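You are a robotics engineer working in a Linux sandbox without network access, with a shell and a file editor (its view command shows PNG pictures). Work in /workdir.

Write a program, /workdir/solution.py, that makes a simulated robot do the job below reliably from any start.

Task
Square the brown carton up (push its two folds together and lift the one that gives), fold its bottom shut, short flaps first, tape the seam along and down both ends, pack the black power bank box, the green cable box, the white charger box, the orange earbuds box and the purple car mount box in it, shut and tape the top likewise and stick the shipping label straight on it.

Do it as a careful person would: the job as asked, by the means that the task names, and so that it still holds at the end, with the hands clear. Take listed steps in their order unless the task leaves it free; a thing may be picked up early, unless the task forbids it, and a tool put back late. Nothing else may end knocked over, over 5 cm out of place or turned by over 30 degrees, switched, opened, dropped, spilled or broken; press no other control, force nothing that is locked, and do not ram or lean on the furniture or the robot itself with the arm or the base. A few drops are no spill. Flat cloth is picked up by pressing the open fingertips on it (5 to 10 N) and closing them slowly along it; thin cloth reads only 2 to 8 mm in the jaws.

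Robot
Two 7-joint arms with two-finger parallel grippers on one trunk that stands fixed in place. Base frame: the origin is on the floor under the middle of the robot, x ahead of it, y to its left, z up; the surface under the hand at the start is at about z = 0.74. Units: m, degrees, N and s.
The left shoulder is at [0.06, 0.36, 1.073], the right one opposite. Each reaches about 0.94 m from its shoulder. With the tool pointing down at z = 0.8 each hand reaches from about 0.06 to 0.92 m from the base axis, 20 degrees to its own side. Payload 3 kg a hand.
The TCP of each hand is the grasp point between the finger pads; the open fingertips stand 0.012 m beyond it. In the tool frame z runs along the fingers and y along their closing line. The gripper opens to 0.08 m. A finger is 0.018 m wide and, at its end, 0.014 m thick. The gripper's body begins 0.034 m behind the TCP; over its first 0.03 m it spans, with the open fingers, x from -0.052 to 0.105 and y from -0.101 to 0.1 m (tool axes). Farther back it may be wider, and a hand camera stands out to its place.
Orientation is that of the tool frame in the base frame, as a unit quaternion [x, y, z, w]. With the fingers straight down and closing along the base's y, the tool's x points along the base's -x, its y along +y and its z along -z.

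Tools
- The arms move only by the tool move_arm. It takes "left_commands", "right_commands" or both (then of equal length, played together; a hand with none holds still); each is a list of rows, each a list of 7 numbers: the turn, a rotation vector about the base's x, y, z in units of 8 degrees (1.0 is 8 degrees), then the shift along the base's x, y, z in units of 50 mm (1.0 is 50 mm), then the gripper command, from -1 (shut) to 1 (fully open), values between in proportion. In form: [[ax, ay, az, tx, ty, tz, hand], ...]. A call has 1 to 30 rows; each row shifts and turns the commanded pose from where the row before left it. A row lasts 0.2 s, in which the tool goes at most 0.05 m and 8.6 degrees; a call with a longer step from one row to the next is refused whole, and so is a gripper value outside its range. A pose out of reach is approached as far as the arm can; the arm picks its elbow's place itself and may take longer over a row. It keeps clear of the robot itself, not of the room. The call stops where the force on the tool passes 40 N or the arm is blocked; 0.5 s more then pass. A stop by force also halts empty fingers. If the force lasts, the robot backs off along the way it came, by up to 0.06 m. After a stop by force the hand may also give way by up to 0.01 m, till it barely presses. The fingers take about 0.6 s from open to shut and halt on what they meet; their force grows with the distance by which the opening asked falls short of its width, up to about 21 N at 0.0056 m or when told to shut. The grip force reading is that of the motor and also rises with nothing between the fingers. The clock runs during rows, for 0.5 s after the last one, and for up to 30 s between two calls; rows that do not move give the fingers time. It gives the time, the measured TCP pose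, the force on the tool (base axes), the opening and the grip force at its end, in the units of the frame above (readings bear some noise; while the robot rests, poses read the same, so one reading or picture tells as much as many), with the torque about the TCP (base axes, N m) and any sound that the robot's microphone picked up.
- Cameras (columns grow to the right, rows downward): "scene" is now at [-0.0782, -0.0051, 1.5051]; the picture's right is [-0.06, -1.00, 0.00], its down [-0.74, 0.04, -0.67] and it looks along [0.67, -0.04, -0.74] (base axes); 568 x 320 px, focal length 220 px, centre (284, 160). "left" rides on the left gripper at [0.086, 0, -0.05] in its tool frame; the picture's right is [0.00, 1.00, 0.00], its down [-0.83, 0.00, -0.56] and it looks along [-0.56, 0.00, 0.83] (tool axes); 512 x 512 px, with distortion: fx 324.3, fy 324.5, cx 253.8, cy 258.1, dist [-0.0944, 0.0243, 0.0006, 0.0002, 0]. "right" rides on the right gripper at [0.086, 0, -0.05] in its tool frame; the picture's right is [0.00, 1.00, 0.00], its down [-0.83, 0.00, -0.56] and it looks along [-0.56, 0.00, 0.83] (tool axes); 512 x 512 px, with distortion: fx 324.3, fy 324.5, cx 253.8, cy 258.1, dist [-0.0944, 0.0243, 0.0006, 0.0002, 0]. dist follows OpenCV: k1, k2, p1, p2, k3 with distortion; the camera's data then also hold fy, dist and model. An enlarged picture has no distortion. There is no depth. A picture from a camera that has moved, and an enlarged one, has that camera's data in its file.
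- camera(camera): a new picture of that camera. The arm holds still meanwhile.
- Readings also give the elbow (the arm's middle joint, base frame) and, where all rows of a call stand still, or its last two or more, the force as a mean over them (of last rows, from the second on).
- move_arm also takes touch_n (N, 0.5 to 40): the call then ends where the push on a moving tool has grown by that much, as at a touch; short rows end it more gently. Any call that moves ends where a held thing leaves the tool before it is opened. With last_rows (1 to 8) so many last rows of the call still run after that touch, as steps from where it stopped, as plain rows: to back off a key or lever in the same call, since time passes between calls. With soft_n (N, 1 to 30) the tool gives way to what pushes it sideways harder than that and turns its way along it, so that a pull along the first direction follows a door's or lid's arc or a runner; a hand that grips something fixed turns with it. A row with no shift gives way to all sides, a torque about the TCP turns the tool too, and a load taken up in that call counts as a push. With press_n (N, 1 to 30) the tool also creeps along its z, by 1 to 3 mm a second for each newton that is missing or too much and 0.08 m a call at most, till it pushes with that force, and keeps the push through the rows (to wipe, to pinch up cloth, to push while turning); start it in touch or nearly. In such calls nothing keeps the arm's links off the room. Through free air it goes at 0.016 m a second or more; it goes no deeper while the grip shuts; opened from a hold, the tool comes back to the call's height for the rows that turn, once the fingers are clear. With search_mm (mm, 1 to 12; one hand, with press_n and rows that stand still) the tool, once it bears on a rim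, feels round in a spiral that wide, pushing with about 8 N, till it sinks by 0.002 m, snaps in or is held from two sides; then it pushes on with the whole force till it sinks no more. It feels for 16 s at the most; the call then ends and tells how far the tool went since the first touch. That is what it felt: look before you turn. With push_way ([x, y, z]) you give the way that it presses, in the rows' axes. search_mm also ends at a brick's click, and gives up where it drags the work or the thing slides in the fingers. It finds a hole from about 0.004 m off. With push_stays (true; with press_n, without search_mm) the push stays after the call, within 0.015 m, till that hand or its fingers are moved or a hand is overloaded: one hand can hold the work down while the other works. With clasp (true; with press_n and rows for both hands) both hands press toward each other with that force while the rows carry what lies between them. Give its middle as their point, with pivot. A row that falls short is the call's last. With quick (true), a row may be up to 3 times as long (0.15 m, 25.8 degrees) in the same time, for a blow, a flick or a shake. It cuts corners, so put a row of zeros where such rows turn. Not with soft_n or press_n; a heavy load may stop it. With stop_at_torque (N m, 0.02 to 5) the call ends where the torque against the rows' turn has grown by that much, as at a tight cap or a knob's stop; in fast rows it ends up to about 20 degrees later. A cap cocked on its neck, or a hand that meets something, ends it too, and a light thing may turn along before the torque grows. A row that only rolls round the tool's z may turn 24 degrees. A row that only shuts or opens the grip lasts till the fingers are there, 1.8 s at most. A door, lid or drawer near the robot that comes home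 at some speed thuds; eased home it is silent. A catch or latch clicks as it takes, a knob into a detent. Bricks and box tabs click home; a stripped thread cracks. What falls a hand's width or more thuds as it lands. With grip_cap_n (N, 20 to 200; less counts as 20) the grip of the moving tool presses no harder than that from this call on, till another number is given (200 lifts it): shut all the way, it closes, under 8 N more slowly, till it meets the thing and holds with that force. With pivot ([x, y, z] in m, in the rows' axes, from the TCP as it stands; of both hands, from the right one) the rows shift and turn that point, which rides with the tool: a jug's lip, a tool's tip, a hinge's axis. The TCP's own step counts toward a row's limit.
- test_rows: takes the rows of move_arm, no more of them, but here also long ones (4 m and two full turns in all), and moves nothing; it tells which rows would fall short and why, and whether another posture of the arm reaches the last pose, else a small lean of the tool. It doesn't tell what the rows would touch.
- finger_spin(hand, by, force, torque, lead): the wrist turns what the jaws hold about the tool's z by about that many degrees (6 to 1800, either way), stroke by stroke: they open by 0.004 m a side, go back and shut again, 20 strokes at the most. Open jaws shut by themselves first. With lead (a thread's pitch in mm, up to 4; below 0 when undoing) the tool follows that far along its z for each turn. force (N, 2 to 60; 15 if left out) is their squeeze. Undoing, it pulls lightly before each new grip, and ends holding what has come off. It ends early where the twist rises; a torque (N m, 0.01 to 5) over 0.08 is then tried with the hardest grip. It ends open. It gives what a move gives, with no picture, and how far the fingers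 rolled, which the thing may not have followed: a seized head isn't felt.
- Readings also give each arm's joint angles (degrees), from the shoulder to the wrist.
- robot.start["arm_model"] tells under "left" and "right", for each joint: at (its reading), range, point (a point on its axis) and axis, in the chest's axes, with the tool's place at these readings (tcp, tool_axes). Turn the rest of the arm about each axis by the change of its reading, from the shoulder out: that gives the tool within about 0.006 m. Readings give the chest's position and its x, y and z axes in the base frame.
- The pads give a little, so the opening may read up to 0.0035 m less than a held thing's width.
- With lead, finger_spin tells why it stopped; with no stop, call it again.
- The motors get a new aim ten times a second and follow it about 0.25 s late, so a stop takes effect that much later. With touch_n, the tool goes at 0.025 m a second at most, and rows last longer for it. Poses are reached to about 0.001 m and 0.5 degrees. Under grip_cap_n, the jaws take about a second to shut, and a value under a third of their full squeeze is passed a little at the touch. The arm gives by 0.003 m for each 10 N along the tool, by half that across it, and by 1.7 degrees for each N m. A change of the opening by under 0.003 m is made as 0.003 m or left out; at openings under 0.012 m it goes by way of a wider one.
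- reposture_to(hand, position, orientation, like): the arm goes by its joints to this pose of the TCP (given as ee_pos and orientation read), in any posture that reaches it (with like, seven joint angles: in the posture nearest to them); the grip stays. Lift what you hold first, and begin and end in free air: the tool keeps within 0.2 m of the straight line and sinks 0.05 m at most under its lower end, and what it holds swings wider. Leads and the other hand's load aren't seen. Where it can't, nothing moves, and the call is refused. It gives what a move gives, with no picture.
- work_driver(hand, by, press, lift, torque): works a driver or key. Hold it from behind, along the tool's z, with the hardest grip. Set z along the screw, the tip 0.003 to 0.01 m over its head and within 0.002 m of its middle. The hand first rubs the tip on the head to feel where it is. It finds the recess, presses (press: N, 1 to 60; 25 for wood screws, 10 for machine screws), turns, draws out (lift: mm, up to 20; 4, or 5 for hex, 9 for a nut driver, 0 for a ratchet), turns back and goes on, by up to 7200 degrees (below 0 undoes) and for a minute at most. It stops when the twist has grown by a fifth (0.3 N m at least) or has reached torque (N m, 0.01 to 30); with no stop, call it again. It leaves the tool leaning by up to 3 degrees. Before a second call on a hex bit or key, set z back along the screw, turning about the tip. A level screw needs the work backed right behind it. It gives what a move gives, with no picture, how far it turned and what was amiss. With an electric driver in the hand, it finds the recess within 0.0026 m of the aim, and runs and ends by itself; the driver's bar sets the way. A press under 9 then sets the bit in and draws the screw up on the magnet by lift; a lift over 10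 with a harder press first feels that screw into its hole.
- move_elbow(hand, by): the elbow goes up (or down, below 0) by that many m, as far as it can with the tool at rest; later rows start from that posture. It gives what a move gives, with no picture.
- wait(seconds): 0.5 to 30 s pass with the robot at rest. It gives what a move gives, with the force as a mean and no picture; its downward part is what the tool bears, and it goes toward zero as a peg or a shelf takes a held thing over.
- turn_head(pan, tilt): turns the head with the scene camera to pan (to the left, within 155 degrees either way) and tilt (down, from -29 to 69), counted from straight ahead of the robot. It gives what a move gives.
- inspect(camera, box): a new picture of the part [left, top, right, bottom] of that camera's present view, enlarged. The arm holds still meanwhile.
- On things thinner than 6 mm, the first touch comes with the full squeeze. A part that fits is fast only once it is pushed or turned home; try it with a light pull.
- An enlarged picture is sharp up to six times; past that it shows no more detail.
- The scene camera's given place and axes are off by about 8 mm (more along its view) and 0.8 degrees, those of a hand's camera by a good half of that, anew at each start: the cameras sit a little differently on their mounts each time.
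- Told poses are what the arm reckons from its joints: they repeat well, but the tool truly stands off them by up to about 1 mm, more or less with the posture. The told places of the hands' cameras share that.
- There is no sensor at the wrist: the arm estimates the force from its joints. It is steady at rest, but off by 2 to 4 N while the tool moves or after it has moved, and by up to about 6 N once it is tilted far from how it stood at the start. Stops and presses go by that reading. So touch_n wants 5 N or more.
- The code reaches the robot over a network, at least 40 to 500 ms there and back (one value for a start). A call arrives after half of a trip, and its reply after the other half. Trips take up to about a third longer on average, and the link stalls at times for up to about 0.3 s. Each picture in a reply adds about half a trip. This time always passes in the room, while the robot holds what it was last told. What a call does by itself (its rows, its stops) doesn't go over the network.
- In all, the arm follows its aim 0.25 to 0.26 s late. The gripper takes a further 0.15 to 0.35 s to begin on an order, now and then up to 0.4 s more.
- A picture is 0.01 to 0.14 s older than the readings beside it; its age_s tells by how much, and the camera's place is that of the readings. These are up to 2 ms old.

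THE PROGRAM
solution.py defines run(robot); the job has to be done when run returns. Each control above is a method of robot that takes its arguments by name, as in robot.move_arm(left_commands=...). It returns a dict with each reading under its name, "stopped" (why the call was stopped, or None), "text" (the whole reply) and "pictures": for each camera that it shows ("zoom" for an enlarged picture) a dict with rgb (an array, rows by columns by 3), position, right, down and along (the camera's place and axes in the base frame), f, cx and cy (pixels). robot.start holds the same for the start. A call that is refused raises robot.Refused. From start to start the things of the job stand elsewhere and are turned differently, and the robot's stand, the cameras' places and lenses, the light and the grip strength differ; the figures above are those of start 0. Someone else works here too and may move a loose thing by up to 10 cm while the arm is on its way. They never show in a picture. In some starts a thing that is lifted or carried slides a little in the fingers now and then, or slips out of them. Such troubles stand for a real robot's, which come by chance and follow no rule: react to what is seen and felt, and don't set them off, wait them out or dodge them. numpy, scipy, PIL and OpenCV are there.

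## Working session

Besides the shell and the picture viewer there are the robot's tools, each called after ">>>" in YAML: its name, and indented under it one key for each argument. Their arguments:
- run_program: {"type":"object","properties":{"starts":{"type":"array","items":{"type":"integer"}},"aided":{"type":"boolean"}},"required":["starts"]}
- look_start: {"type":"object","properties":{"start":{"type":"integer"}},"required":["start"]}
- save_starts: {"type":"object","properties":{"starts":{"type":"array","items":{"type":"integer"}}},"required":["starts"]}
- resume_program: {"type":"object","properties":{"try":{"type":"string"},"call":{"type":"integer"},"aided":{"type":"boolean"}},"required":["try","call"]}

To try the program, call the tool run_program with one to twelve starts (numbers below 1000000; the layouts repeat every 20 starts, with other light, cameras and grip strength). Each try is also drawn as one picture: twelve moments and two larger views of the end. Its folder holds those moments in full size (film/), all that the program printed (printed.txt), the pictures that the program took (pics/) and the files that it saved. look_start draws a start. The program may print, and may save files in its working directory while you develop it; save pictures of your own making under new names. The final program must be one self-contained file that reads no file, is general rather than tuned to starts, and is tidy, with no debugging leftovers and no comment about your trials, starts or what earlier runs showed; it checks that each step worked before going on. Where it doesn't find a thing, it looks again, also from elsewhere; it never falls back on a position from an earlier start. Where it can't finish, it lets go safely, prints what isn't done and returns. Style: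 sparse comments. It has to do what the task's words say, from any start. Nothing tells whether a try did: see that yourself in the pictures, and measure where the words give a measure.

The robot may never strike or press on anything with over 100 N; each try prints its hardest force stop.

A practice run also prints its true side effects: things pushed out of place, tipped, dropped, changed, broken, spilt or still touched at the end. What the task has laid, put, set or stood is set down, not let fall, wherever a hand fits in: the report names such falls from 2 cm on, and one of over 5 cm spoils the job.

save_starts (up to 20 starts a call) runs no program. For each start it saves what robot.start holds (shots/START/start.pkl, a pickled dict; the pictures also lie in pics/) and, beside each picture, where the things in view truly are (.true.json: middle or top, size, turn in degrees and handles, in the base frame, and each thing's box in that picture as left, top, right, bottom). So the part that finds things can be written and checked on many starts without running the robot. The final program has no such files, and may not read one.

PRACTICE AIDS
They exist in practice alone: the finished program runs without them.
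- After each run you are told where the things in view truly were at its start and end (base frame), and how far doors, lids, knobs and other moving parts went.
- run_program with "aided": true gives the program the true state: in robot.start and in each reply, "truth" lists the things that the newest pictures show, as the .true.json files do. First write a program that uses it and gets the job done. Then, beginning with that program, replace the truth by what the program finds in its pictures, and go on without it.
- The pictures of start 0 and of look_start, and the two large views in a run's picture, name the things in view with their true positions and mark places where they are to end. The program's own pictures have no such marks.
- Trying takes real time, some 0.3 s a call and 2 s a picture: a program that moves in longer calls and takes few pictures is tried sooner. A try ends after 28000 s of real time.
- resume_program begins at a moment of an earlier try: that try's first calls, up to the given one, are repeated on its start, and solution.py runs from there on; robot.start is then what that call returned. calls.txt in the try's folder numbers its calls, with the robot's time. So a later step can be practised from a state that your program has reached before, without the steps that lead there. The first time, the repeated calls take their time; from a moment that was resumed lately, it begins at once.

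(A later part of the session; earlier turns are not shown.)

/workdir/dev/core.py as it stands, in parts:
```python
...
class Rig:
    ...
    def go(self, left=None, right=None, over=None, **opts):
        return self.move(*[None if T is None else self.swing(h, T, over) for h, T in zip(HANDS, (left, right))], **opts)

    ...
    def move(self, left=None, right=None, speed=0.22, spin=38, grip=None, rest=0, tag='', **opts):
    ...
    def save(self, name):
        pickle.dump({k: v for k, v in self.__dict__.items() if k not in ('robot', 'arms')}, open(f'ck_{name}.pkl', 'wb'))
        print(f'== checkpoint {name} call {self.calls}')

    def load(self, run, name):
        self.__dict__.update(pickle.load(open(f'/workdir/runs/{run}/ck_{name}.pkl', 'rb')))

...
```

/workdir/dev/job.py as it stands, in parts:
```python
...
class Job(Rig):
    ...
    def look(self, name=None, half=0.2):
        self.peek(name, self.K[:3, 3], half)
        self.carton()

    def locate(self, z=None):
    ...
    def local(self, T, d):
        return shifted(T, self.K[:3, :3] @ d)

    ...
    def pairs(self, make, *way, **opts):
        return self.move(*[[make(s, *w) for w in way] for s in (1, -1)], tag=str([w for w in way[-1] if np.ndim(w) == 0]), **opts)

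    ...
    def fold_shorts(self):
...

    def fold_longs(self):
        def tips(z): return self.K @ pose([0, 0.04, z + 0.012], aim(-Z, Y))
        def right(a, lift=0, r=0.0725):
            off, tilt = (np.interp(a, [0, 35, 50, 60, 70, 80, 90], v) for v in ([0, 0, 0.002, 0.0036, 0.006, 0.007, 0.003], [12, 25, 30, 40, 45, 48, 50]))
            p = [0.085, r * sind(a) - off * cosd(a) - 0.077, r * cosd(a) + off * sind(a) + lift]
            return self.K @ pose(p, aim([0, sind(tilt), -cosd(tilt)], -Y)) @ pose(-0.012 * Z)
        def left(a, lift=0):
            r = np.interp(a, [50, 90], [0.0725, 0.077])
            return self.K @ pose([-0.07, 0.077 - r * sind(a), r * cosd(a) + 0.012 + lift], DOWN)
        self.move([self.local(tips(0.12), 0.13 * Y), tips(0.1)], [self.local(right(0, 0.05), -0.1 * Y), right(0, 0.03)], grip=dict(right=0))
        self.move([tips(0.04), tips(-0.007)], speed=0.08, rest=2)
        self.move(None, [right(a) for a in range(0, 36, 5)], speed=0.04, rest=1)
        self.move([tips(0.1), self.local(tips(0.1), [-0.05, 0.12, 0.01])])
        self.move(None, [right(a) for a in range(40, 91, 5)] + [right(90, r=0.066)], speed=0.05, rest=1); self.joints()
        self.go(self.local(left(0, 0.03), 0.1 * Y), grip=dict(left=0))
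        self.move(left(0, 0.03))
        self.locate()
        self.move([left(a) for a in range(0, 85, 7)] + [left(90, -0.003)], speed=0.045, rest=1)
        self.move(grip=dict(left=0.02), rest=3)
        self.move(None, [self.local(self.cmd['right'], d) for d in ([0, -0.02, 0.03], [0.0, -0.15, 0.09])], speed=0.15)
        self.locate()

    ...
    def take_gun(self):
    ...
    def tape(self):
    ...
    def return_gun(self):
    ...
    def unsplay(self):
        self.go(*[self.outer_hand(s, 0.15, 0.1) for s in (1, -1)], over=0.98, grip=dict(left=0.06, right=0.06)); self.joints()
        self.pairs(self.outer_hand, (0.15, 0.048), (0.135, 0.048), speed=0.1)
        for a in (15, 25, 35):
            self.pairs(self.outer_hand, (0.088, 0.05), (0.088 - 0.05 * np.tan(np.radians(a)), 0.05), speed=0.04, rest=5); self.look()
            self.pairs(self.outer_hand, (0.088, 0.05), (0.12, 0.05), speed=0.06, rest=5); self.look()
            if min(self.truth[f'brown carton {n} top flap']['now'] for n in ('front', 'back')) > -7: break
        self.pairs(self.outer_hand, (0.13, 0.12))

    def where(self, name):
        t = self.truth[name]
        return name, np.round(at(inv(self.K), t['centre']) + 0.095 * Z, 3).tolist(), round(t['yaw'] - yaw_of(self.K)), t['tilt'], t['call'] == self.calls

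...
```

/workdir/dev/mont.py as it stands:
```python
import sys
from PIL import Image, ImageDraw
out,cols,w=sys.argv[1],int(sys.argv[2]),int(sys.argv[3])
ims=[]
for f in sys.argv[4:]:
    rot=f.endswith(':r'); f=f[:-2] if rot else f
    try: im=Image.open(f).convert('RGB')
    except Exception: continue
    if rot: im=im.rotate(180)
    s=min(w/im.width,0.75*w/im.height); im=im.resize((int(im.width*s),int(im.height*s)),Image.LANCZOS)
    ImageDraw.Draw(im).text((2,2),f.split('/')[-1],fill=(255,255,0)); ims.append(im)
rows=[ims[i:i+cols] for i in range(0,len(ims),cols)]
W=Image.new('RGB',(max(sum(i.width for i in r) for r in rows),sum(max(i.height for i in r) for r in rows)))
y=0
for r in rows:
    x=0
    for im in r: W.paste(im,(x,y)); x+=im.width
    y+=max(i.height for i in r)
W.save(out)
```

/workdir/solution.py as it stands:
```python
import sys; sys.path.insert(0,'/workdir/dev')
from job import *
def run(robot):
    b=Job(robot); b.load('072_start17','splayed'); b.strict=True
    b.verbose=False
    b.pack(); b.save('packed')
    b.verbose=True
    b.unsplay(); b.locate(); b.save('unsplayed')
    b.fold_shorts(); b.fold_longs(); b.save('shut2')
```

```bash
cd /workdir; cut -c1-170 runs/073_start17/printed.txt | head -34; cd runs/073_start17; rm -f ../../tmp/m.png; python ../../dev/mont.py ../../tmp/m.png 4 300 black_in.png green_in.png orange_in.png purple_out.png
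```

```text
    ('black power bank box', [0.038, 0.016, 0.013], 180, 0, True)
    ('black power bank box', [0.076, 0.016, 0.013], 180, 0, True)
   carton  [ [0.396, 0.057, 0.792] y-12.0 t90] [i [0.381, -0.018, 0.748] y-12.0 tNone] Btf=-35 ltf=-1 Bw=92 ftf=-34 lw=88 fbf=90 rw=88 rtf=0
   moved [-0.0008 -0.0012] -1.0 True
    ('green cable box', [-0.027, 0.016, 0.01], 180, 7, True)
    ('green cable box', [-0.07, 0.015, 0.011], 180, 0, True)
   carton  [ [0.395, 0.057, 0.792] y-12.0 t90] [i [0.379, -0.018, 0.748] y-12.0 tNone] Btf=-35 ltf=-2 Bw=92 ftf=-34 lw=88 fbf=90 rw=88 rtf=0
   moved [-0.002  -0.0004] 0.0 True
    ('white charger box', [0.001, 0.016, 0.013], 180, 0, True)
   carton  [ [0.395, 0.057, 0.792] y-12.0 t90] [i [0.379, -0.018, 0.748] y-12.0 tNone] Btf=-35 ltf=-2 Bw=92 ftf=-34 lw=88 fbf=90 rw=88 rtf=0
   moved [0. 0.] 0.0 True
    ('orange earbuds box', [0.04, 0.017, 0.044], 180, 3, True)
    ('orange earbuds box', [0.074, 0.017, 0.042], 180, 0, True)
   carton  [ [0.395, 0.057, 0.792] y-12.0 t90] [i [0.378, -0.018, 0.748] y-12.0 tNone] Btf=-35 ltf=-1 Bw=92 ftf=-34 lw=88 fbf=90 rw=88 rtf=0
   moved [-0.001  -0.0002] 0.0 True
    ('purple car mount box', [0.0, 0.014, 0.046], 0, 0, True)
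   carton  [ [0.395, 0.057, 0.792] y-12.0 t90] [i [0.378, -0.018, 0.748] y-12.0 tNone] Btf=-35 ltf=-1 Bw=92 ftf=-34 lw=88 fbf=90 rw=88 rtf=0
   moved [0. 0.] 0.0 True
== checkpoint packed call 214
#215 t454  | l [0.409, 0.126, 0.955] e[0, -2, 0] 0d F[0.0, 1.1, 1.1] g59.1/0 | r [0.346, -0.163, 0.953] e[-1, 2, -2] 0d F[-0.2, -1.0, 1.1] g60.0/0 
   joints [10, -12, 25, 150, 7, 41, -74] [-5, -32, 44, 162, 31, 46, -66]
#216 t455 [0.135, 0.048] | l [0.405, 0.111, 0.903] e[-1, -3, 0] 1d F[0.0, 0.3, 0.9] g59.1/0 | r [0.35, -0.148, 0.901] e[0, 2, -2] 0d F[0.1, 0.9, 2.7] g60.0/0 
#217 t459 [np.float64(0.07460254037844385), 0.05] | l [0.393, 0.052, 0.905] e[0, -3, 0] 1d F[0.8, 3.5, 2.1] g59.1/0 | r [0.362, -0.089, 0.903] e[0, 2, -2] 0d F[-0.2, -4.7
   carton  [ [0.394, 0.057, 0.792] y-12.0 t90] [i [0.378, -0.018, 0.748] y-12.0 tNone] Btf=16 ltf=-1 Bw=92 ftf=18 lw=88 Bbf=90 fbf=90 rtf=0
#219 t462 [0.12, 0.05] | l [0.403, 0.096, 0.905] e[0, -3, 0] 0d F[0.1, -0.8, 1.0] g59.1/0 | r [0.353, -0.134, 0.903] e[0, 2, -2] 0d F[0.1, 2.6, 0.7] g60.0/0 
   carton  [ [0.394, 0.057, 0.792] y-12.0 t90] [i [0.378, -0.018, 0.748] y-12.0 tNone] Btf=3 ltf=-1 Bw=92 ftf=4 lw=88 Bbf=90 fbf=90 rtf=0
#221 t463 [0.13, 0.12] | l [0.405, 0.107, 0.974] e[0, -3, 0] 0d F[-0.9, 0.0, 0.5] g59.1/0 | r [0.351, -0.143, 0.973] e[0, 2, -2] 0d F[-0.1, -0.9, 0.0] g60.0/0 
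   carton  [ [0.394, 0.057, 0.792] y-12.0 t90] [i [0.378, -0.018, 0.748] y-12.0 tNone] Btf=3 ltf=-1 Bw=92 ftf=4 lw=88 Bbf=90 fbf=90 rtf=0
   moved [0. 0.] 0.0 True
== checkpoint unsplayed call 222
#223 t466  | l [0.238, 0.009, 0.951] e[-1, -3, 0] 0d F[-0.7, 0.6, 1.1] g0.0/17 | r [0.517, -0.045, 0.949] e[0, 2, -2] 0d F[-1.6, 1.8, -0.9] g0.0/15 
   joints [24, -20, 42, 154, 20, 42, -53] [-16, 16, 52, 124, -18, 47, -32]
#224 t468 [0.131, 0.058] | l [0.248, 0.005, 0.914] e[-1, -4, 1] 0d F[0.2, 0.3, 0.4] g0.0/16 | r [0.506, -0.042, 0.911] e[-1, 3, -2] 0d F[2.5, 1.4, -0.3] g0.0/15 
#225 t474  | l [0.243, 0.006, 0.914] e[-6, -3, 1] 1d F[-18.4, 4.3, 4.8] g25.6/0 | r [0.512, -0.046, 0.912] e[6, 0, -1] 1d F[19.6, -2.9, -3.2] g25.6/0 
```

View /workdir/tmp/m.png

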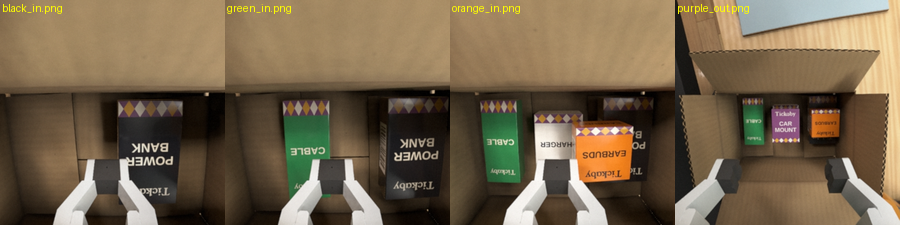

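```bash
cd /workdir; python - <<'E'
s=open('dev/job.py').read()
a=s.index("        for a in (15, 25, 35):"); b=s.index("    def where(self")
s=s[:a]+'''        self.pairs(self.outer_hand, (0.089, 0.05), speed=0.04, rest=5)
        self.pairs(self.outer_hand, (0.12, 0.05), (0.13, 0.12), speed=0.1)

'''+s[b:]
s=s.replace("def fold_longs(self):","def fold_longs(self, rest=0):")
s=s.replace("[self.local(right(0, 0.05), -0.1 * Y), right(0, 0.03)]","[self.local(right(rest, 0.05), -0.1 * Y), right(rest, 0.03)]")
s=s.replace("[right(a) for a in range(0, 36, 5)]","[right(a) for a in np.linspace(rest, 35, 9)]")
s=s.replace("self.go(self.local(left(0, 0.03), 0.1 * Y), grip=dict(left=0))\n        self.move(left(0, 0.03))","self.go(self.local(left(rest, 0.03), 0.1 * Y), grip=dict(left=0))\n        self.move(left(rest, 0.03))")
s=s.replace("[left(a) for a in range(0, 85, 7)]","[left(a) for a in np.linspace(rest, 84, 13)]")
open('dev/job.py','w').write(s)
open('solution.py','w').write('''import sys; sys.path.insert(0,'/workdir/dev')
from job import *
def run(robot):
    b=Job(robot); b.load('073_start17','packed'); b.strict=True
    b.unsplay(); b.locate(); b.save('unsplayed')
    b.fold_shorts(); b.fold_longs(-6); b.save('shut2')
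    b.take_gun(); b.save('gun2'); b.tape(); b.return_gun(); b.save('taped2'); b.look('a',0.12)
''')
E
```

```text
(no output)
```

>>> resume_program:
  try: "073_start17"
  call: 214
  aided: true

```text
start 17: the program crashed; ended at 487 s after 19 calls; force stops 0; side effects: order carton left top is still touched; order carton right top is still touched; picture: runs/074_start17/film.png
truly, at the start (base frame, m): brown carton middle [0.401, 0.025, 0.742], turned -65.0 degrees; black power bank box middle [0.397, 0.256, 0.762], turned -94.0 degrees; brown carton inside top [0.361, 0.006, 0.818], turned -65.0 degrees; green cable box middle [0.485, 0.363, 0.76], turned -94.0 degrees; white charger box middle [0.515, 0.252, 0.765], turned -92.0 degrees; orange earbuds box middle [0.6, 0.359, 0.763], turned -92.0 degrees; purple car mount box middle [0.612, 0.249, 0.765], turned -90.0 degrees; shipping label middle [0.479, -0.507, 0.815], turned -83.0 degrees; leaflet middle [0.79, -0.035, 0.873], turned -90.0 degrees; picking mat middle [0.498, 0.307, 0.744], turned -92.0 degrees; brown carton back top flap middle [0.545, -0.073, 0.751], turned to 0.0 degrees (shut 90.0, open 0.0); brown carton left top flap middle [0.463, 0.093, 0.748], turned to 0.0 degrees (shut 90.0, open 0.0); brown carton back wall middle [0.465, -0.111, 0.751], turned to 178.0 degrees (shut 90.0, open 0.0); red tape gun middle [0.499, -0.308, 0.769], turned 12.0 degrees; brown carton front top flap middle [0.481, 0.063, 0.742], turned to 0.0 degrees (shut 90.0, open 0.0); brown carton left wall middle [0.386, 0.057, 0.748], turned to 2.0 degrees (shut 90.0, open 0.0)
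truly, at the end (base frame, m): brown carton middle [0.388, 0.061, 0.792], turned -11.0 degrees; black power bank box middle [0.452, -0.011, 0.761], turned 170.0 degrees; brown carton inside top [0.374, -0.015, 0.748], turned -11.0 degrees; orange earbuds box middle [0.451, -0.011, 0.79], turned 170.0 degrees; purple car mount box middle [0.377, 0.0, 0.794], turned -10.0 degrees; shipping label middle [0.479, -0.507, 0.815], turned -83.0 degrees; brown carton front top flap middle [0.391, 0.073, 0.879], turned to -18.8 degrees (shut 90.0, open 0.0); brown carton left top flap middle [0.305, 0.0, 0.836], turned to 94.6 degrees (shut 90.0, open 0.0); brown carton right top flap middle [0.449, -0.031, 0.836], turned to 94.3 degrees (shut 90.0, open 0.0); brown carton back top flap middle [0.363, -0.105, 0.878], turned to -21.9 degrees (shut 90.0, open 0.0); brown carton front bottom flap middle [0.381, 0.023, 0.742], turned to 90.0 degrees (shut 90.0, open 0.0); brown carton back wall middle [0.365, -0.091, 0.792], turned to 92.4 degrees (shut 90.0, open 0.0); brown carton left wall middle [0.267, 0.006, 0.792], turned to 87.6 degrees (shut 90.0, open 0.0); brown carton right wall middle [0.487, -0.036, 0.792], turned to 87.6 degrees (shut 90.0, open 0.0); brown carton left bottom flap middle [0.305, 0.0, 0.745], turned to 89.7 degrees (shut 90.0, open 0.0); brown carton back bottom flap middle [0.373, -0.054, 0.742], turned to 90.0 degrees (shut 90.0, open 0.0)
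truly, parts that move: brown carton back top flap turns from 90 (shut) to 0 (open) degrees: 0 at the start, -35.2 to 0 on the way, -21.9 at the end; brown carton left top flap turns from 90 (shut) to 0 (open) degrees: 0 at the start, -1.5 to 116.6 on the way, 94.6 at the end; brown carton back wall turns from 90 (shut) to 0 (open) degrees: 178 at the start, 92.4 to 178 on the way, 92.4 at the end; brown carton front top flap turns from 90 (shut) to 0 (open) degrees: 0 at the start, -33.9 to 1.6 on the way, -18.8 at the end; brown carton left wall turns from 90 (shut) to 0 (open) degrees: 2 at the start, 2 to 87.6 on the way, 87.6 at the end; brown carton right top flap turns from 90 (shut) to 0 (open) degrees: 0 at the start, 0 to 116.1 on the way, 94.3 at the end; brown carton right wall turns from 90 (shut) to 0 (open) degrees: 87.6 at the start, 87.6 to 87.6 on the way, 87.6 at the end; brown carton front bottom flap turns from 90 (shut) to 0 (open) degrees: 90.1 at the start, 90 to 90.1 on the way, 90 at the end
   joints [10, -12, 25, 150, 7, 41, -74] [-5, -32, 44, 162, 31, 46, -66]
   carton  [ [0.394, 0.057, 0.792] y-12.0 t90] [i [0.378, -0.018, 0.748] y-12.0 tNone] Btf=-13 ltf=-1 Bw=92 ftf=-12 lw=88 Bbf=90 fbf=90 rtf=0
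   moved [0. 0.] 0.0 True
== checkpoint unsplayed call 219
   joints [23, -20, 42, 154, 19, 42, -53] [-16, 16, 51, 125, -17, 46, -31]
   carton  [ [0.387, 0.06, 0.792] y-10.0 t90] [i [0.373, -0.015, 0.748] y-10.0 tNone] Btf=-22 ltf=117 Bw=92 lw=88 lbf=90 rw=88 rbf=90 rtf=116
   carton  [ [0.388, 0.061, 0.792] y-11.0 t90] [i [0.374, -0.015, 0.748] y-11.0 tNone] Btf=-22 ltf=65 Bw=92 ftf=-19 lw=88 rw=88 rtf=65
   moved [-0.0045  0.0021] 1.0 True
   joints [13, 13, 31, 143, -16, 26, -43] [-11, 3, 48, 147, 50, 18, -88]
Traceback (most recent call last):
  File "solution.py", line 6, in run
    b.fold_shorts(); b.fold_longs(-6); b.save('shut2')
                     ~~~~~~~~~~~~^^^^
  File "/workdir/dev/job.py", line 153, in fold_longs
    self.move([tips(0.1), self.local(tips(0.1), [-0.05, 0.12, 0.01])])
    ~~~~~~~~~^^^^^^^^^^^^^^^^^^^^^^^^^^^^^^^^^^^^^^^^^^^^^^^^^^^^^^^^^
  File "/workdir/dev/core.py", line 173, in move
    raise Stuck(r[short[0]])
core.Stuck: row 1 (row 1: the arm would meet the other arm; short by 0.036 m and 0.0 degrees)
```

```bash
cd /workdir; cut -c1-200 runs/074_start17/printed.txt | head -24; grep -v "^   carton" runs/062_start17/printed.txt | sed -n '/stood/,/shut/p' | cut -c1-190
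```

```text
   joints [10, -12, 25, 150, 7, 41, -74] [-5, -32, 44, 162, 31, 46, -66]
   carton  [ [0.394, 0.057, 0.792] y-12.0 t90] [i [0.378, -0.018, 0.748] y-12.0 tNone] Btf=-13 ltf=-1 Bw=92 ftf=-12 lw=88 Bbf=90 fbf=90 rtf=0
   moved [0. 0.] 0.0 True
== checkpoint unsplayed call 219
   joints [23, -20, 42, 154, 19, 42, -53] [-16, 16, 51, 125, -17, 46, -31]
   carton  [ [0.387, 0.06, 0.792] y-10.0 t90] [i [0.373, -0.015, 0.748] y-10.0 tNone] Btf=-22 ltf=117 Bw=92 lw=88 lbf=90 rw=88 rbf=90 rtf=116
   carton  [ [0.388, 0.061, 0.792] y-11.0 t90] [i [0.374, -0.015, 0.748] y-11.0 tNone] Btf=-22 ltf=65 Bw=92 ftf=-19 lw=88 rw=88 rtf=65
   moved [-0.0045  0.0021] 1.0 True
   joints [13, 13, 31, 143, -16, 26, -43] [-11, 3, 48, 147, 50, 18, -88]
Traceback (most recent call last):
  File "solution.py", line 6, in run
    b.fold_shorts(); b.fold_longs(-6); b.save('shut2')
                     ~~~~~~~~~~~~^^^^
  File "/workdir/dev/job.py", line 153, in fold_longs
    self.move([tips(0.1), self.local(tips(0.1), [-0.05, 0.12, 0.01])])
    ~~~~~~~~~^^^^^^^^^^^^^^^^^^^^^^^^^^^^^^^^^^^^^^^^^^^^^^^^^^^^^^^^^
  File "/workdir/dev/core.py", line 173, in move
    raise Stuck(r[short[0]])
core.Stuck: row 1 (row 1: the arm would meet the other arm; short by 0.036 m and 0.0 degrees)
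== checkpoint stood call 27
#29 t68  | l [0.258, 0.006, 1.025] e[-2, 2, 0] 0d F[-0.7, 1.3, 1.0] g0.0/16 | r [0.54, -0.043, 1.026] e[0, 2, 1] 0d F[0.3, 0.3, -0.2] g0.0/16 
   joints [12, -31, 47, 148, 26, 58, -60] [46, 7, -12, 116, 2, 56, -48]
#30 t69 [0.131, 0.058] | l [0.268, 0.004, 0.986] e[-3, 2, -1] 0d F[-1.0, -0.1, -0.8] g0.0/17 | r [0.529, -0.041, 0.987] e[0, 2, 0] 0d F[1.7, -1.7, 2.0] g0.0/15 
#31 t70  | l [0.268, 0.004, 0.986] e[-3, 2, -1] 0d F[-2.8, -0.1, -0.9] g29.5/0 | r [0.53, -0.041, 0.988] e[1, 2, 0] 0d F[4.0, -1.9, 1.3] g29.5/0 
#32 t71  | l [0.268, 0.004, 0.986] e[-3, 1, -1] 0d F[-5.0, 1.1, -0.3] g54.3/0 | r [0.53, -0.042, 0.988] e[1, 1, 1] 0d F[5.3, -1.7, 0.5] g54.3/0 
#33 t73  | l [0.267, 0.004, 0.986] e[-4, 1, -1] 0d F[-5.4, 0.3, -1.0] g78.8/0 | r [0.531, -0.042, 0.988] e[2, 1, 1] 0d F[5.1, -1.6, 0.3] g78.8/0 
#34 t78 [0.127, -0.021] | l [0.272, 0.003, 0.911] e[-3, 1, 3] 1d F[0.6, -0.5, 8.5] g80.0/0 | r [0.526, -0.04, 0.912] e[1, 2, 4] 0d F[-2.7, 0.7, 9.1] g80.0/0 
#35 t80 [0.127, 0.1] | l [0.272, 0.004, 1.029] e[-3, 2, 0] 0d F[-0.8, 0.4, -0.4] g80.0/0 | r [0.527, -0.041, 1.029] e[2, 1, 0] 0d F[0.2, 0.8, 0.9] g80.0/0 
#36 t82  | l [0.302, 0.172, 1.049] e[-3, 2, 0] 1d F[0.6, -0.1, 0.3] g80.0/0 | r [0.496, -0.208, 1.049] e[1, 1, 0] 0d F[-0.3, 1.9, 0.3] g80.0/0 
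   moved [0.003  0.0005] 0.0 True
== checkpoint shorts call 37
#38 t85  | l [0.407, 0.021, 1.029] e[-3, 2, 0] 0d F[-0.5, -0.1, 0.9] g80.0/0 | r [0.474, -0.113, 1.032] e[1, 0, 1] 0d F[0.0, 0.5, -0.7] g0.0/17 
#39 t88  | l [0.408, 0.021, 0.923] e[-2, 2, 1] 0d F[0.2, -0.1, 3.7] g79.6/0 
#40 t91  | r [0.481, -0.074, 0.992] e[1, 1, 5] 1d F[-1.9, -0.3, 13.4] g0.0/17 
#41 t92  | l [0.379, 0.148, 1.039] e[-3, 2, 0] 0d F[0.5, -1.0, 0.3] g80.0/0 
#42 t96  | r [0.482, -0.064, 0.933] e[1, 1, 4] 0d F[3.0, 2.0, 13.0] g0.0/17 
   joints [4, -31, 29, 150, 17, 58, -80] [36, 4, -5, 142, 88, 32, -126]
#43 t100  | l [0.362, 0.169, 1.032] e[-3, 2, 0] 0d F[0.0, -0.4, 0.6] g0.0/16 
#44 t102  | l [0.344, 0.07, 1.032] e[-3, 2, 0] 0d F[-0.1, 0.7, 0.5] g0.0/16 
   moved [ 0.0049 -0.0164] 0.0 True
#46 t107  | l [0.334, -0.022, 0.93] e[-2, 2, 4] 0d F[-1.9, 4.7, 10.9] g0.0/17 
#47 t110  | l [0.334, -0.023, 0.932] e[-2, 2, 6] 0d F[-0.9, -1.1, 3.6] g19.8/0 
#48 t113  | r [0.457, -0.212, 1.019] e[2, 2, 1] 0d F[-0.6, -0.6, 1.3] g0.0/17 
   moved [-0.  0.] -2.0 True
== checkpoint shut call 49
```

View /workdir/runs/074_start17/film.png

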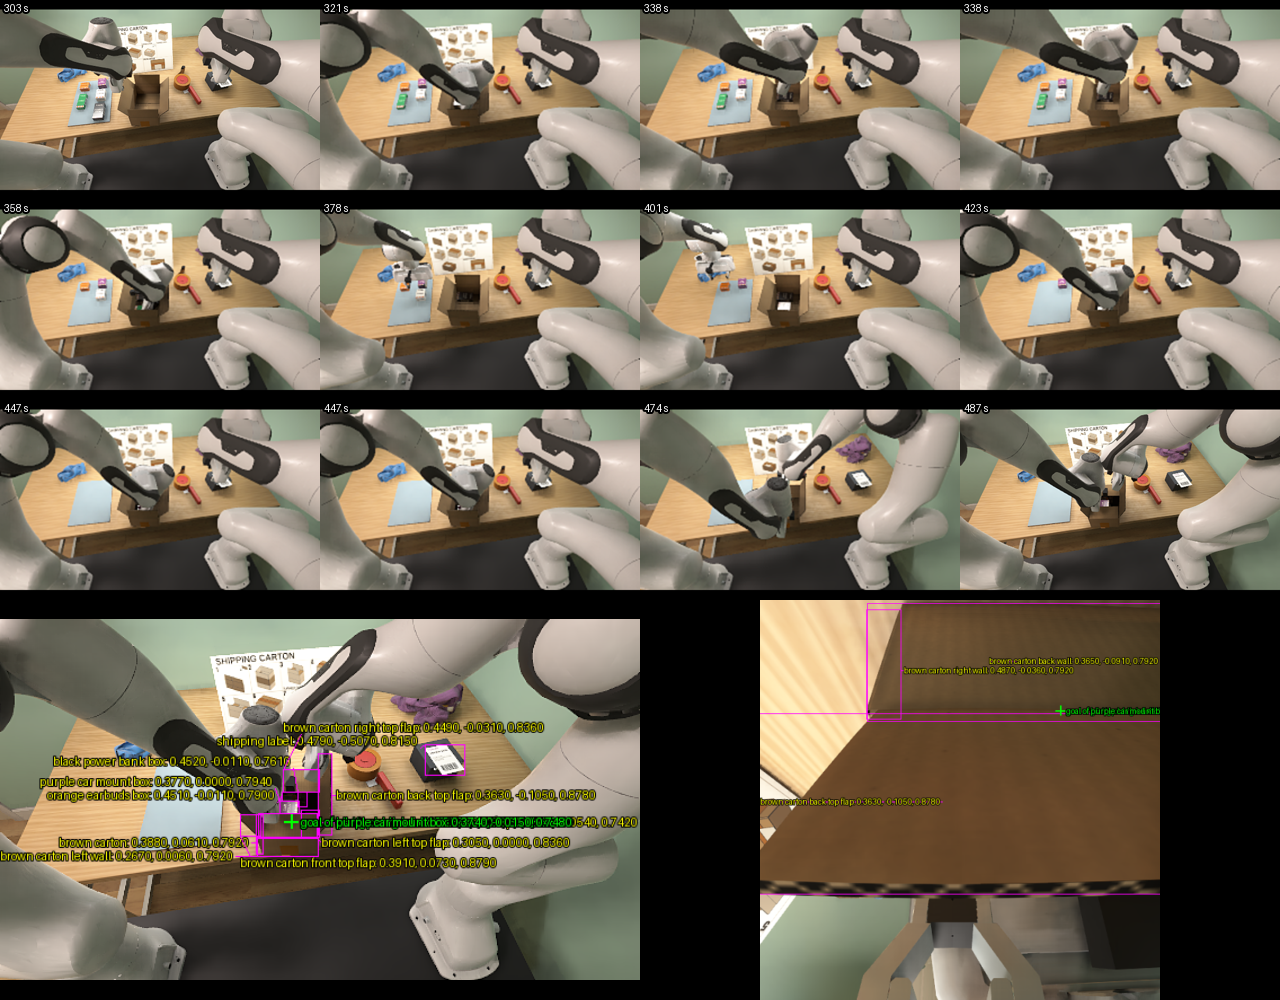

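```bash
cd /workdir; python - <<'E'
s=open('dev/job.py').read()
s=s.replace("self.pairs(self.outer_hand, (0.089, 0.05), speed=0.04, rest=5)","self.pairs(self.outer_hand, (0.088, 0.05), (0.079, 0.05), speed=0.04, rest=5); self.look()")
s=s.replace("[12, 25, 30, 40, 45, 48, 50]","[12, 34, 38, 42, 45, 48, 50]")
s=s.replace("self.move([tips(0.1), self.local(tips(0.1), [-0.05, 0.12, 0.01])])","self.move([tips(0.01), self.local(tips(0.1), [-0.04, 0.003, 0]), self.local(tips(0.1), [-0.06, 0.12, 0.01])])")
open('dev/job.py','w').write(s)
open('solution.py','w').write('''import sys; sys.path.insert(0,'/workdir/dev')
from job import *
def run(robot):
    b=Job(robot); b.load('073_start17','packed'); b.strict=True; b.verbose=True
    b.fold_shorts(); b.unsplay(); b.locate(); b.save('unsplayed')
    b.fold_longs(-1); b.save('shut2')
    b.take_gun(); b.save('gun2'); b.tape(); b.return_gun(); b.save('taped2'); b.look('a',0.12)
''')
E
```

```text
(no output)
```

>>> resume_program:
  try: "073_start17"
  call: 214
  aided: true

```text
start 17: the program crashed; ended at 464 s after 6 calls; force stops 0; side effects: order carton left top is still touched; order carton right top is still touched; picture: runs/075_start17/film.png
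truly, at the start (base frame, m): brown carton middle [0.401, 0.025, 0.742], turned -65.0 degrees; black power bank box middle [0.397, 0.256, 0.762], turned -94.0 degrees; brown carton inside top [0.361, 0.006, 0.818], turned -65.0 degrees; green cable box middle [0.485, 0.363, 0.76], turned -94.0 degrees; white charger box middle [0.515, 0.252, 0.765], turned -92.0 degrees; orange earbuds box middle [0.6, 0.359, 0.763], turned -92.0 degrees; purple car mount box middle [0.612, 0.249, 0.765], turned -90.0 degrees; shipping label middle [0.479, -0.507, 0.815], turned -83.0 degrees; leaflet middle [0.79, -0.035, 0.873], turned -90.0 degrees; picking mat middle [0.498, 0.307, 0.744], turned -92.0 degrees; brown carton back top flap middle [0.545, -0.073, 0.751], turned to 0.0 degrees (shut 90.0, open 0.0); brown carton left top flap middle [0.463, 0.093, 0.748], turned to 0.0 degrees (shut 90.0, open 0.0); brown carton back wall middle [0.465, -0.111, 0.751], turned to 178.0 degrees (shut 90.0, open 0.0); red tape gun middle [0.499, -0.308, 0.769], turned 12.0 degrees; brown carton front top flap middle [0.481, 0.063, 0.742], turned to 0.0 degrees (shut 90.0, open 0.0); brown carton left wall middle [0.386, 0.057, 0.748], turned to 2.0 degrees (shut 90.0, open 0.0)
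truly, at the end (base frame, m): brown carton middle [0.389, 0.057, 0.792], turned -12.0 degrees; black power bank box middle [0.451, -0.017, 0.761], turned 168.0 degrees; brown carton inside top [0.373, -0.018, 0.748], turned -12.0 degrees; green cable box middle [0.309, 0.011, 0.759], turned 168.0 degrees; white charger box middle [0.376, -0.003, 0.76], turned 168.0 degrees; orange earbuds box middle [0.449, -0.017, 0.79], turned 168.0 degrees; purple car mount box middle [0.376, -0.003, 0.794], turned -12.0 degrees; shipping label middle [0.479, -0.507, 0.815], turned -83.0 degrees; brown carton right top flap middle [0.459, -0.038, 0.867], turned to 43.7 degrees (shut 90.0, open 0.0); brown carton left top flap middle [0.291, 0.001, 0.868], turned to 40.7 degrees (shut 90.0, open 0.0); brown carton right wall middle [0.485, -0.043, 0.792], turned to 87.6 degrees (shut 90.0, open 0.0); brown carton left wall middle [0.266, 0.005, 0.792], turned to 87.6 degrees (shut 90.0, open 0.0); brown carton back top flap middle [0.358, -0.115, 0.874], turned to -35.0 degrees (shut 90.0, open 0.0); brown carton front top flap middle [0.394, 0.078, 0.875], turned to -33.7 degrees (shut 90.0, open 0.0); brown carton right bottom flap middle [0.447, -0.036, 0.745], turned to 89.7 degrees (shut 90.0, open 0.0); brown carton left bottom flap middle [0.304, -0.001, 0.745], turned to 89.7 degrees (shut 90.0, open 0.0)
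truly, parts that move: brown carton back top flap turns from 90 (shut) to 0 (open) degrees: 0 at the start, -35.1 to 0 on the way, -35 at the end; brown carton left top flap turns from 90 (shut) to 0 (open) degrees: 0 at the start, -1.4 to 40.7 on the way, 40.7 at the end; brown carton back wall turns from 90 (shut) to 0 (open) degrees: 178 at the start, 92.4 to 178 on the way, 92.4 at the end; brown carton front top flap turns from 90 (shut) to 0 (open) degrees: 0 at the start, -33.8 to 0 on the way, -33.7 at the end; brown carton left wall turns from 90 (shut) to 0 (open) degrees: 2 at the start, 2 to 87.6 on the way, 87.6 at the end; brown carton right top flap turns from 90 (shut) to 0 (open) degrees: 0 at the start, 0 to 43.7 on the way, 43.7 at the end; brown carton right wall turns from 90 (shut) to 0 (open) degrees: 87.6 at the start, 87.6 to 87.6 on the way, 87.6 at the end; brown carton front bottom flap turns from 90 (shut) to 0 (open) degrees: 90 at the start, 90 to 90 on the way, 90 at the end
#215 t456  | l [0.24, 0.01, 0.952] e[1, -2, 1] 0d F[0.4, 0.9, -0.3] g0.0/17 | r [0.518, -0.046, 0.95] e[1, 1, -1] 0d F[1.5, 2.3, 2.1] g0.0/15 
   joints [26, -19, 39, 155, 18, 42, -52] [76, 14, -42, 124, 13, 46, -52]
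#216 t458 [0.131, 0.058] | l [0.251, 0.007, 0.913] e[1, -2, 0] 1d F[0.1, -0.3, 0.9] g0.0/16 | r [0.506, -0.043, 0.911] e[0, 2, -2] 0d F[1.6, 0.6, -0.4] g0.0/15 
#217 t459  | l [0.25, 0.008, 0.912] e[0, -2, -1] 1d F[-1.7, 1.2, 0.1] g29.5/0 | r [0.507, -0.044, 0.911] e[1, 1, -2] 0d F[3.3, -0.2, -0.7] g29.5/0 
#218 t460  | l [0.25, 0.008, 0.912] e[0, -2, -1] 1d F[-4.8, 1.3, -0.7] g54.1/0 | r [0.508, -0.045, 0.911] e[1, 1, -2] 0d F[5.0, -0.5, -1.2] g54.3/0 
#219 t462  | l [0.25, 0.008, 0.912] e[0, -2, -1] 1d F[-5.1, 1.1, 0.1] g79.0/0 | r [0.508, -0.045, 0.911] e[2, 0, -2] 0d F[5.0, -1.1, -0.3] g79.0/0 
#220 t464 [0.127, -0.018] | l [0.258, 0.006, 0.906] e[4, -3, 69] 1d F[-4.6, 0.4, 2.6] g79.2/0 | r [0.494, -0.042, 0.901] e[-8, 3, 64] 0d F[3.8, -3.5, 7.5] g79.6/0 {'left hand out of reach, approached as far as the arm can': 'row 2 (row 2: the arm would meet the other arm; short by 0.008 m and 0.0 degrees)'}
   joints [21, -8, 42, 154, 10, 33, -48] [43, 13, -7, 129, 3, 38, -44]
Traceback (most recent call last):
  File "solution.py", line 5, in run
    b.fold_shorts(); b.unsplay(); b.locate(); b.save('unsplayed')
    ~~~~~~~~~~~~~^^
  File "/workdir/dev/job.py", line 136, in fold_shorts
    self.pairs(self.end_hand, (0.118, 0.046), (0.108, 0.031), (0.108, 0.011), (0.118, 0.001), (0.127, -0.004), (0.127, -0.018), speed=0.06, rest=12); self.look()
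    ~~~~~~~~~~^^^^^^^^^^^^^^^^^^^^^^^^^^^^^^^^^^^^^^^^^^^^^^^^^^^^^^^^^^^^^^^^^^^^^^^^^^^^^^^^^^^^^^^^^^^^^^^^^^^^^^^^^^^^^^^^^^^^^^^^^^^^^^^^^^^^^^
  File "/workdir/dev/job.py", line 52, in pairs
    return self.move(*[[make(s, *w) for w in way] for s in (1, -1)], tag=str([w for w in way[-1] if np.ndim(w) == 0]), **opts)
           ~~~~~~~~~^^^^^^^^^^^^^^^^^^^^^^^^^^^^^^^^^^^^^^^^^^^^^^^^^^^^^^^^^^^^^^^^^^^^^^^^^^^^^^^^^^^^^^^^^^^^^^^^^^^^^^^^^^
  File "/workdir/dev/core.py", line 173, in move
    raise Stuck(r[short[0]])
core.Stuck: row 2 (row 2: the arm would meet the other arm; short by 0.008 m and 0.0 degrees)
```

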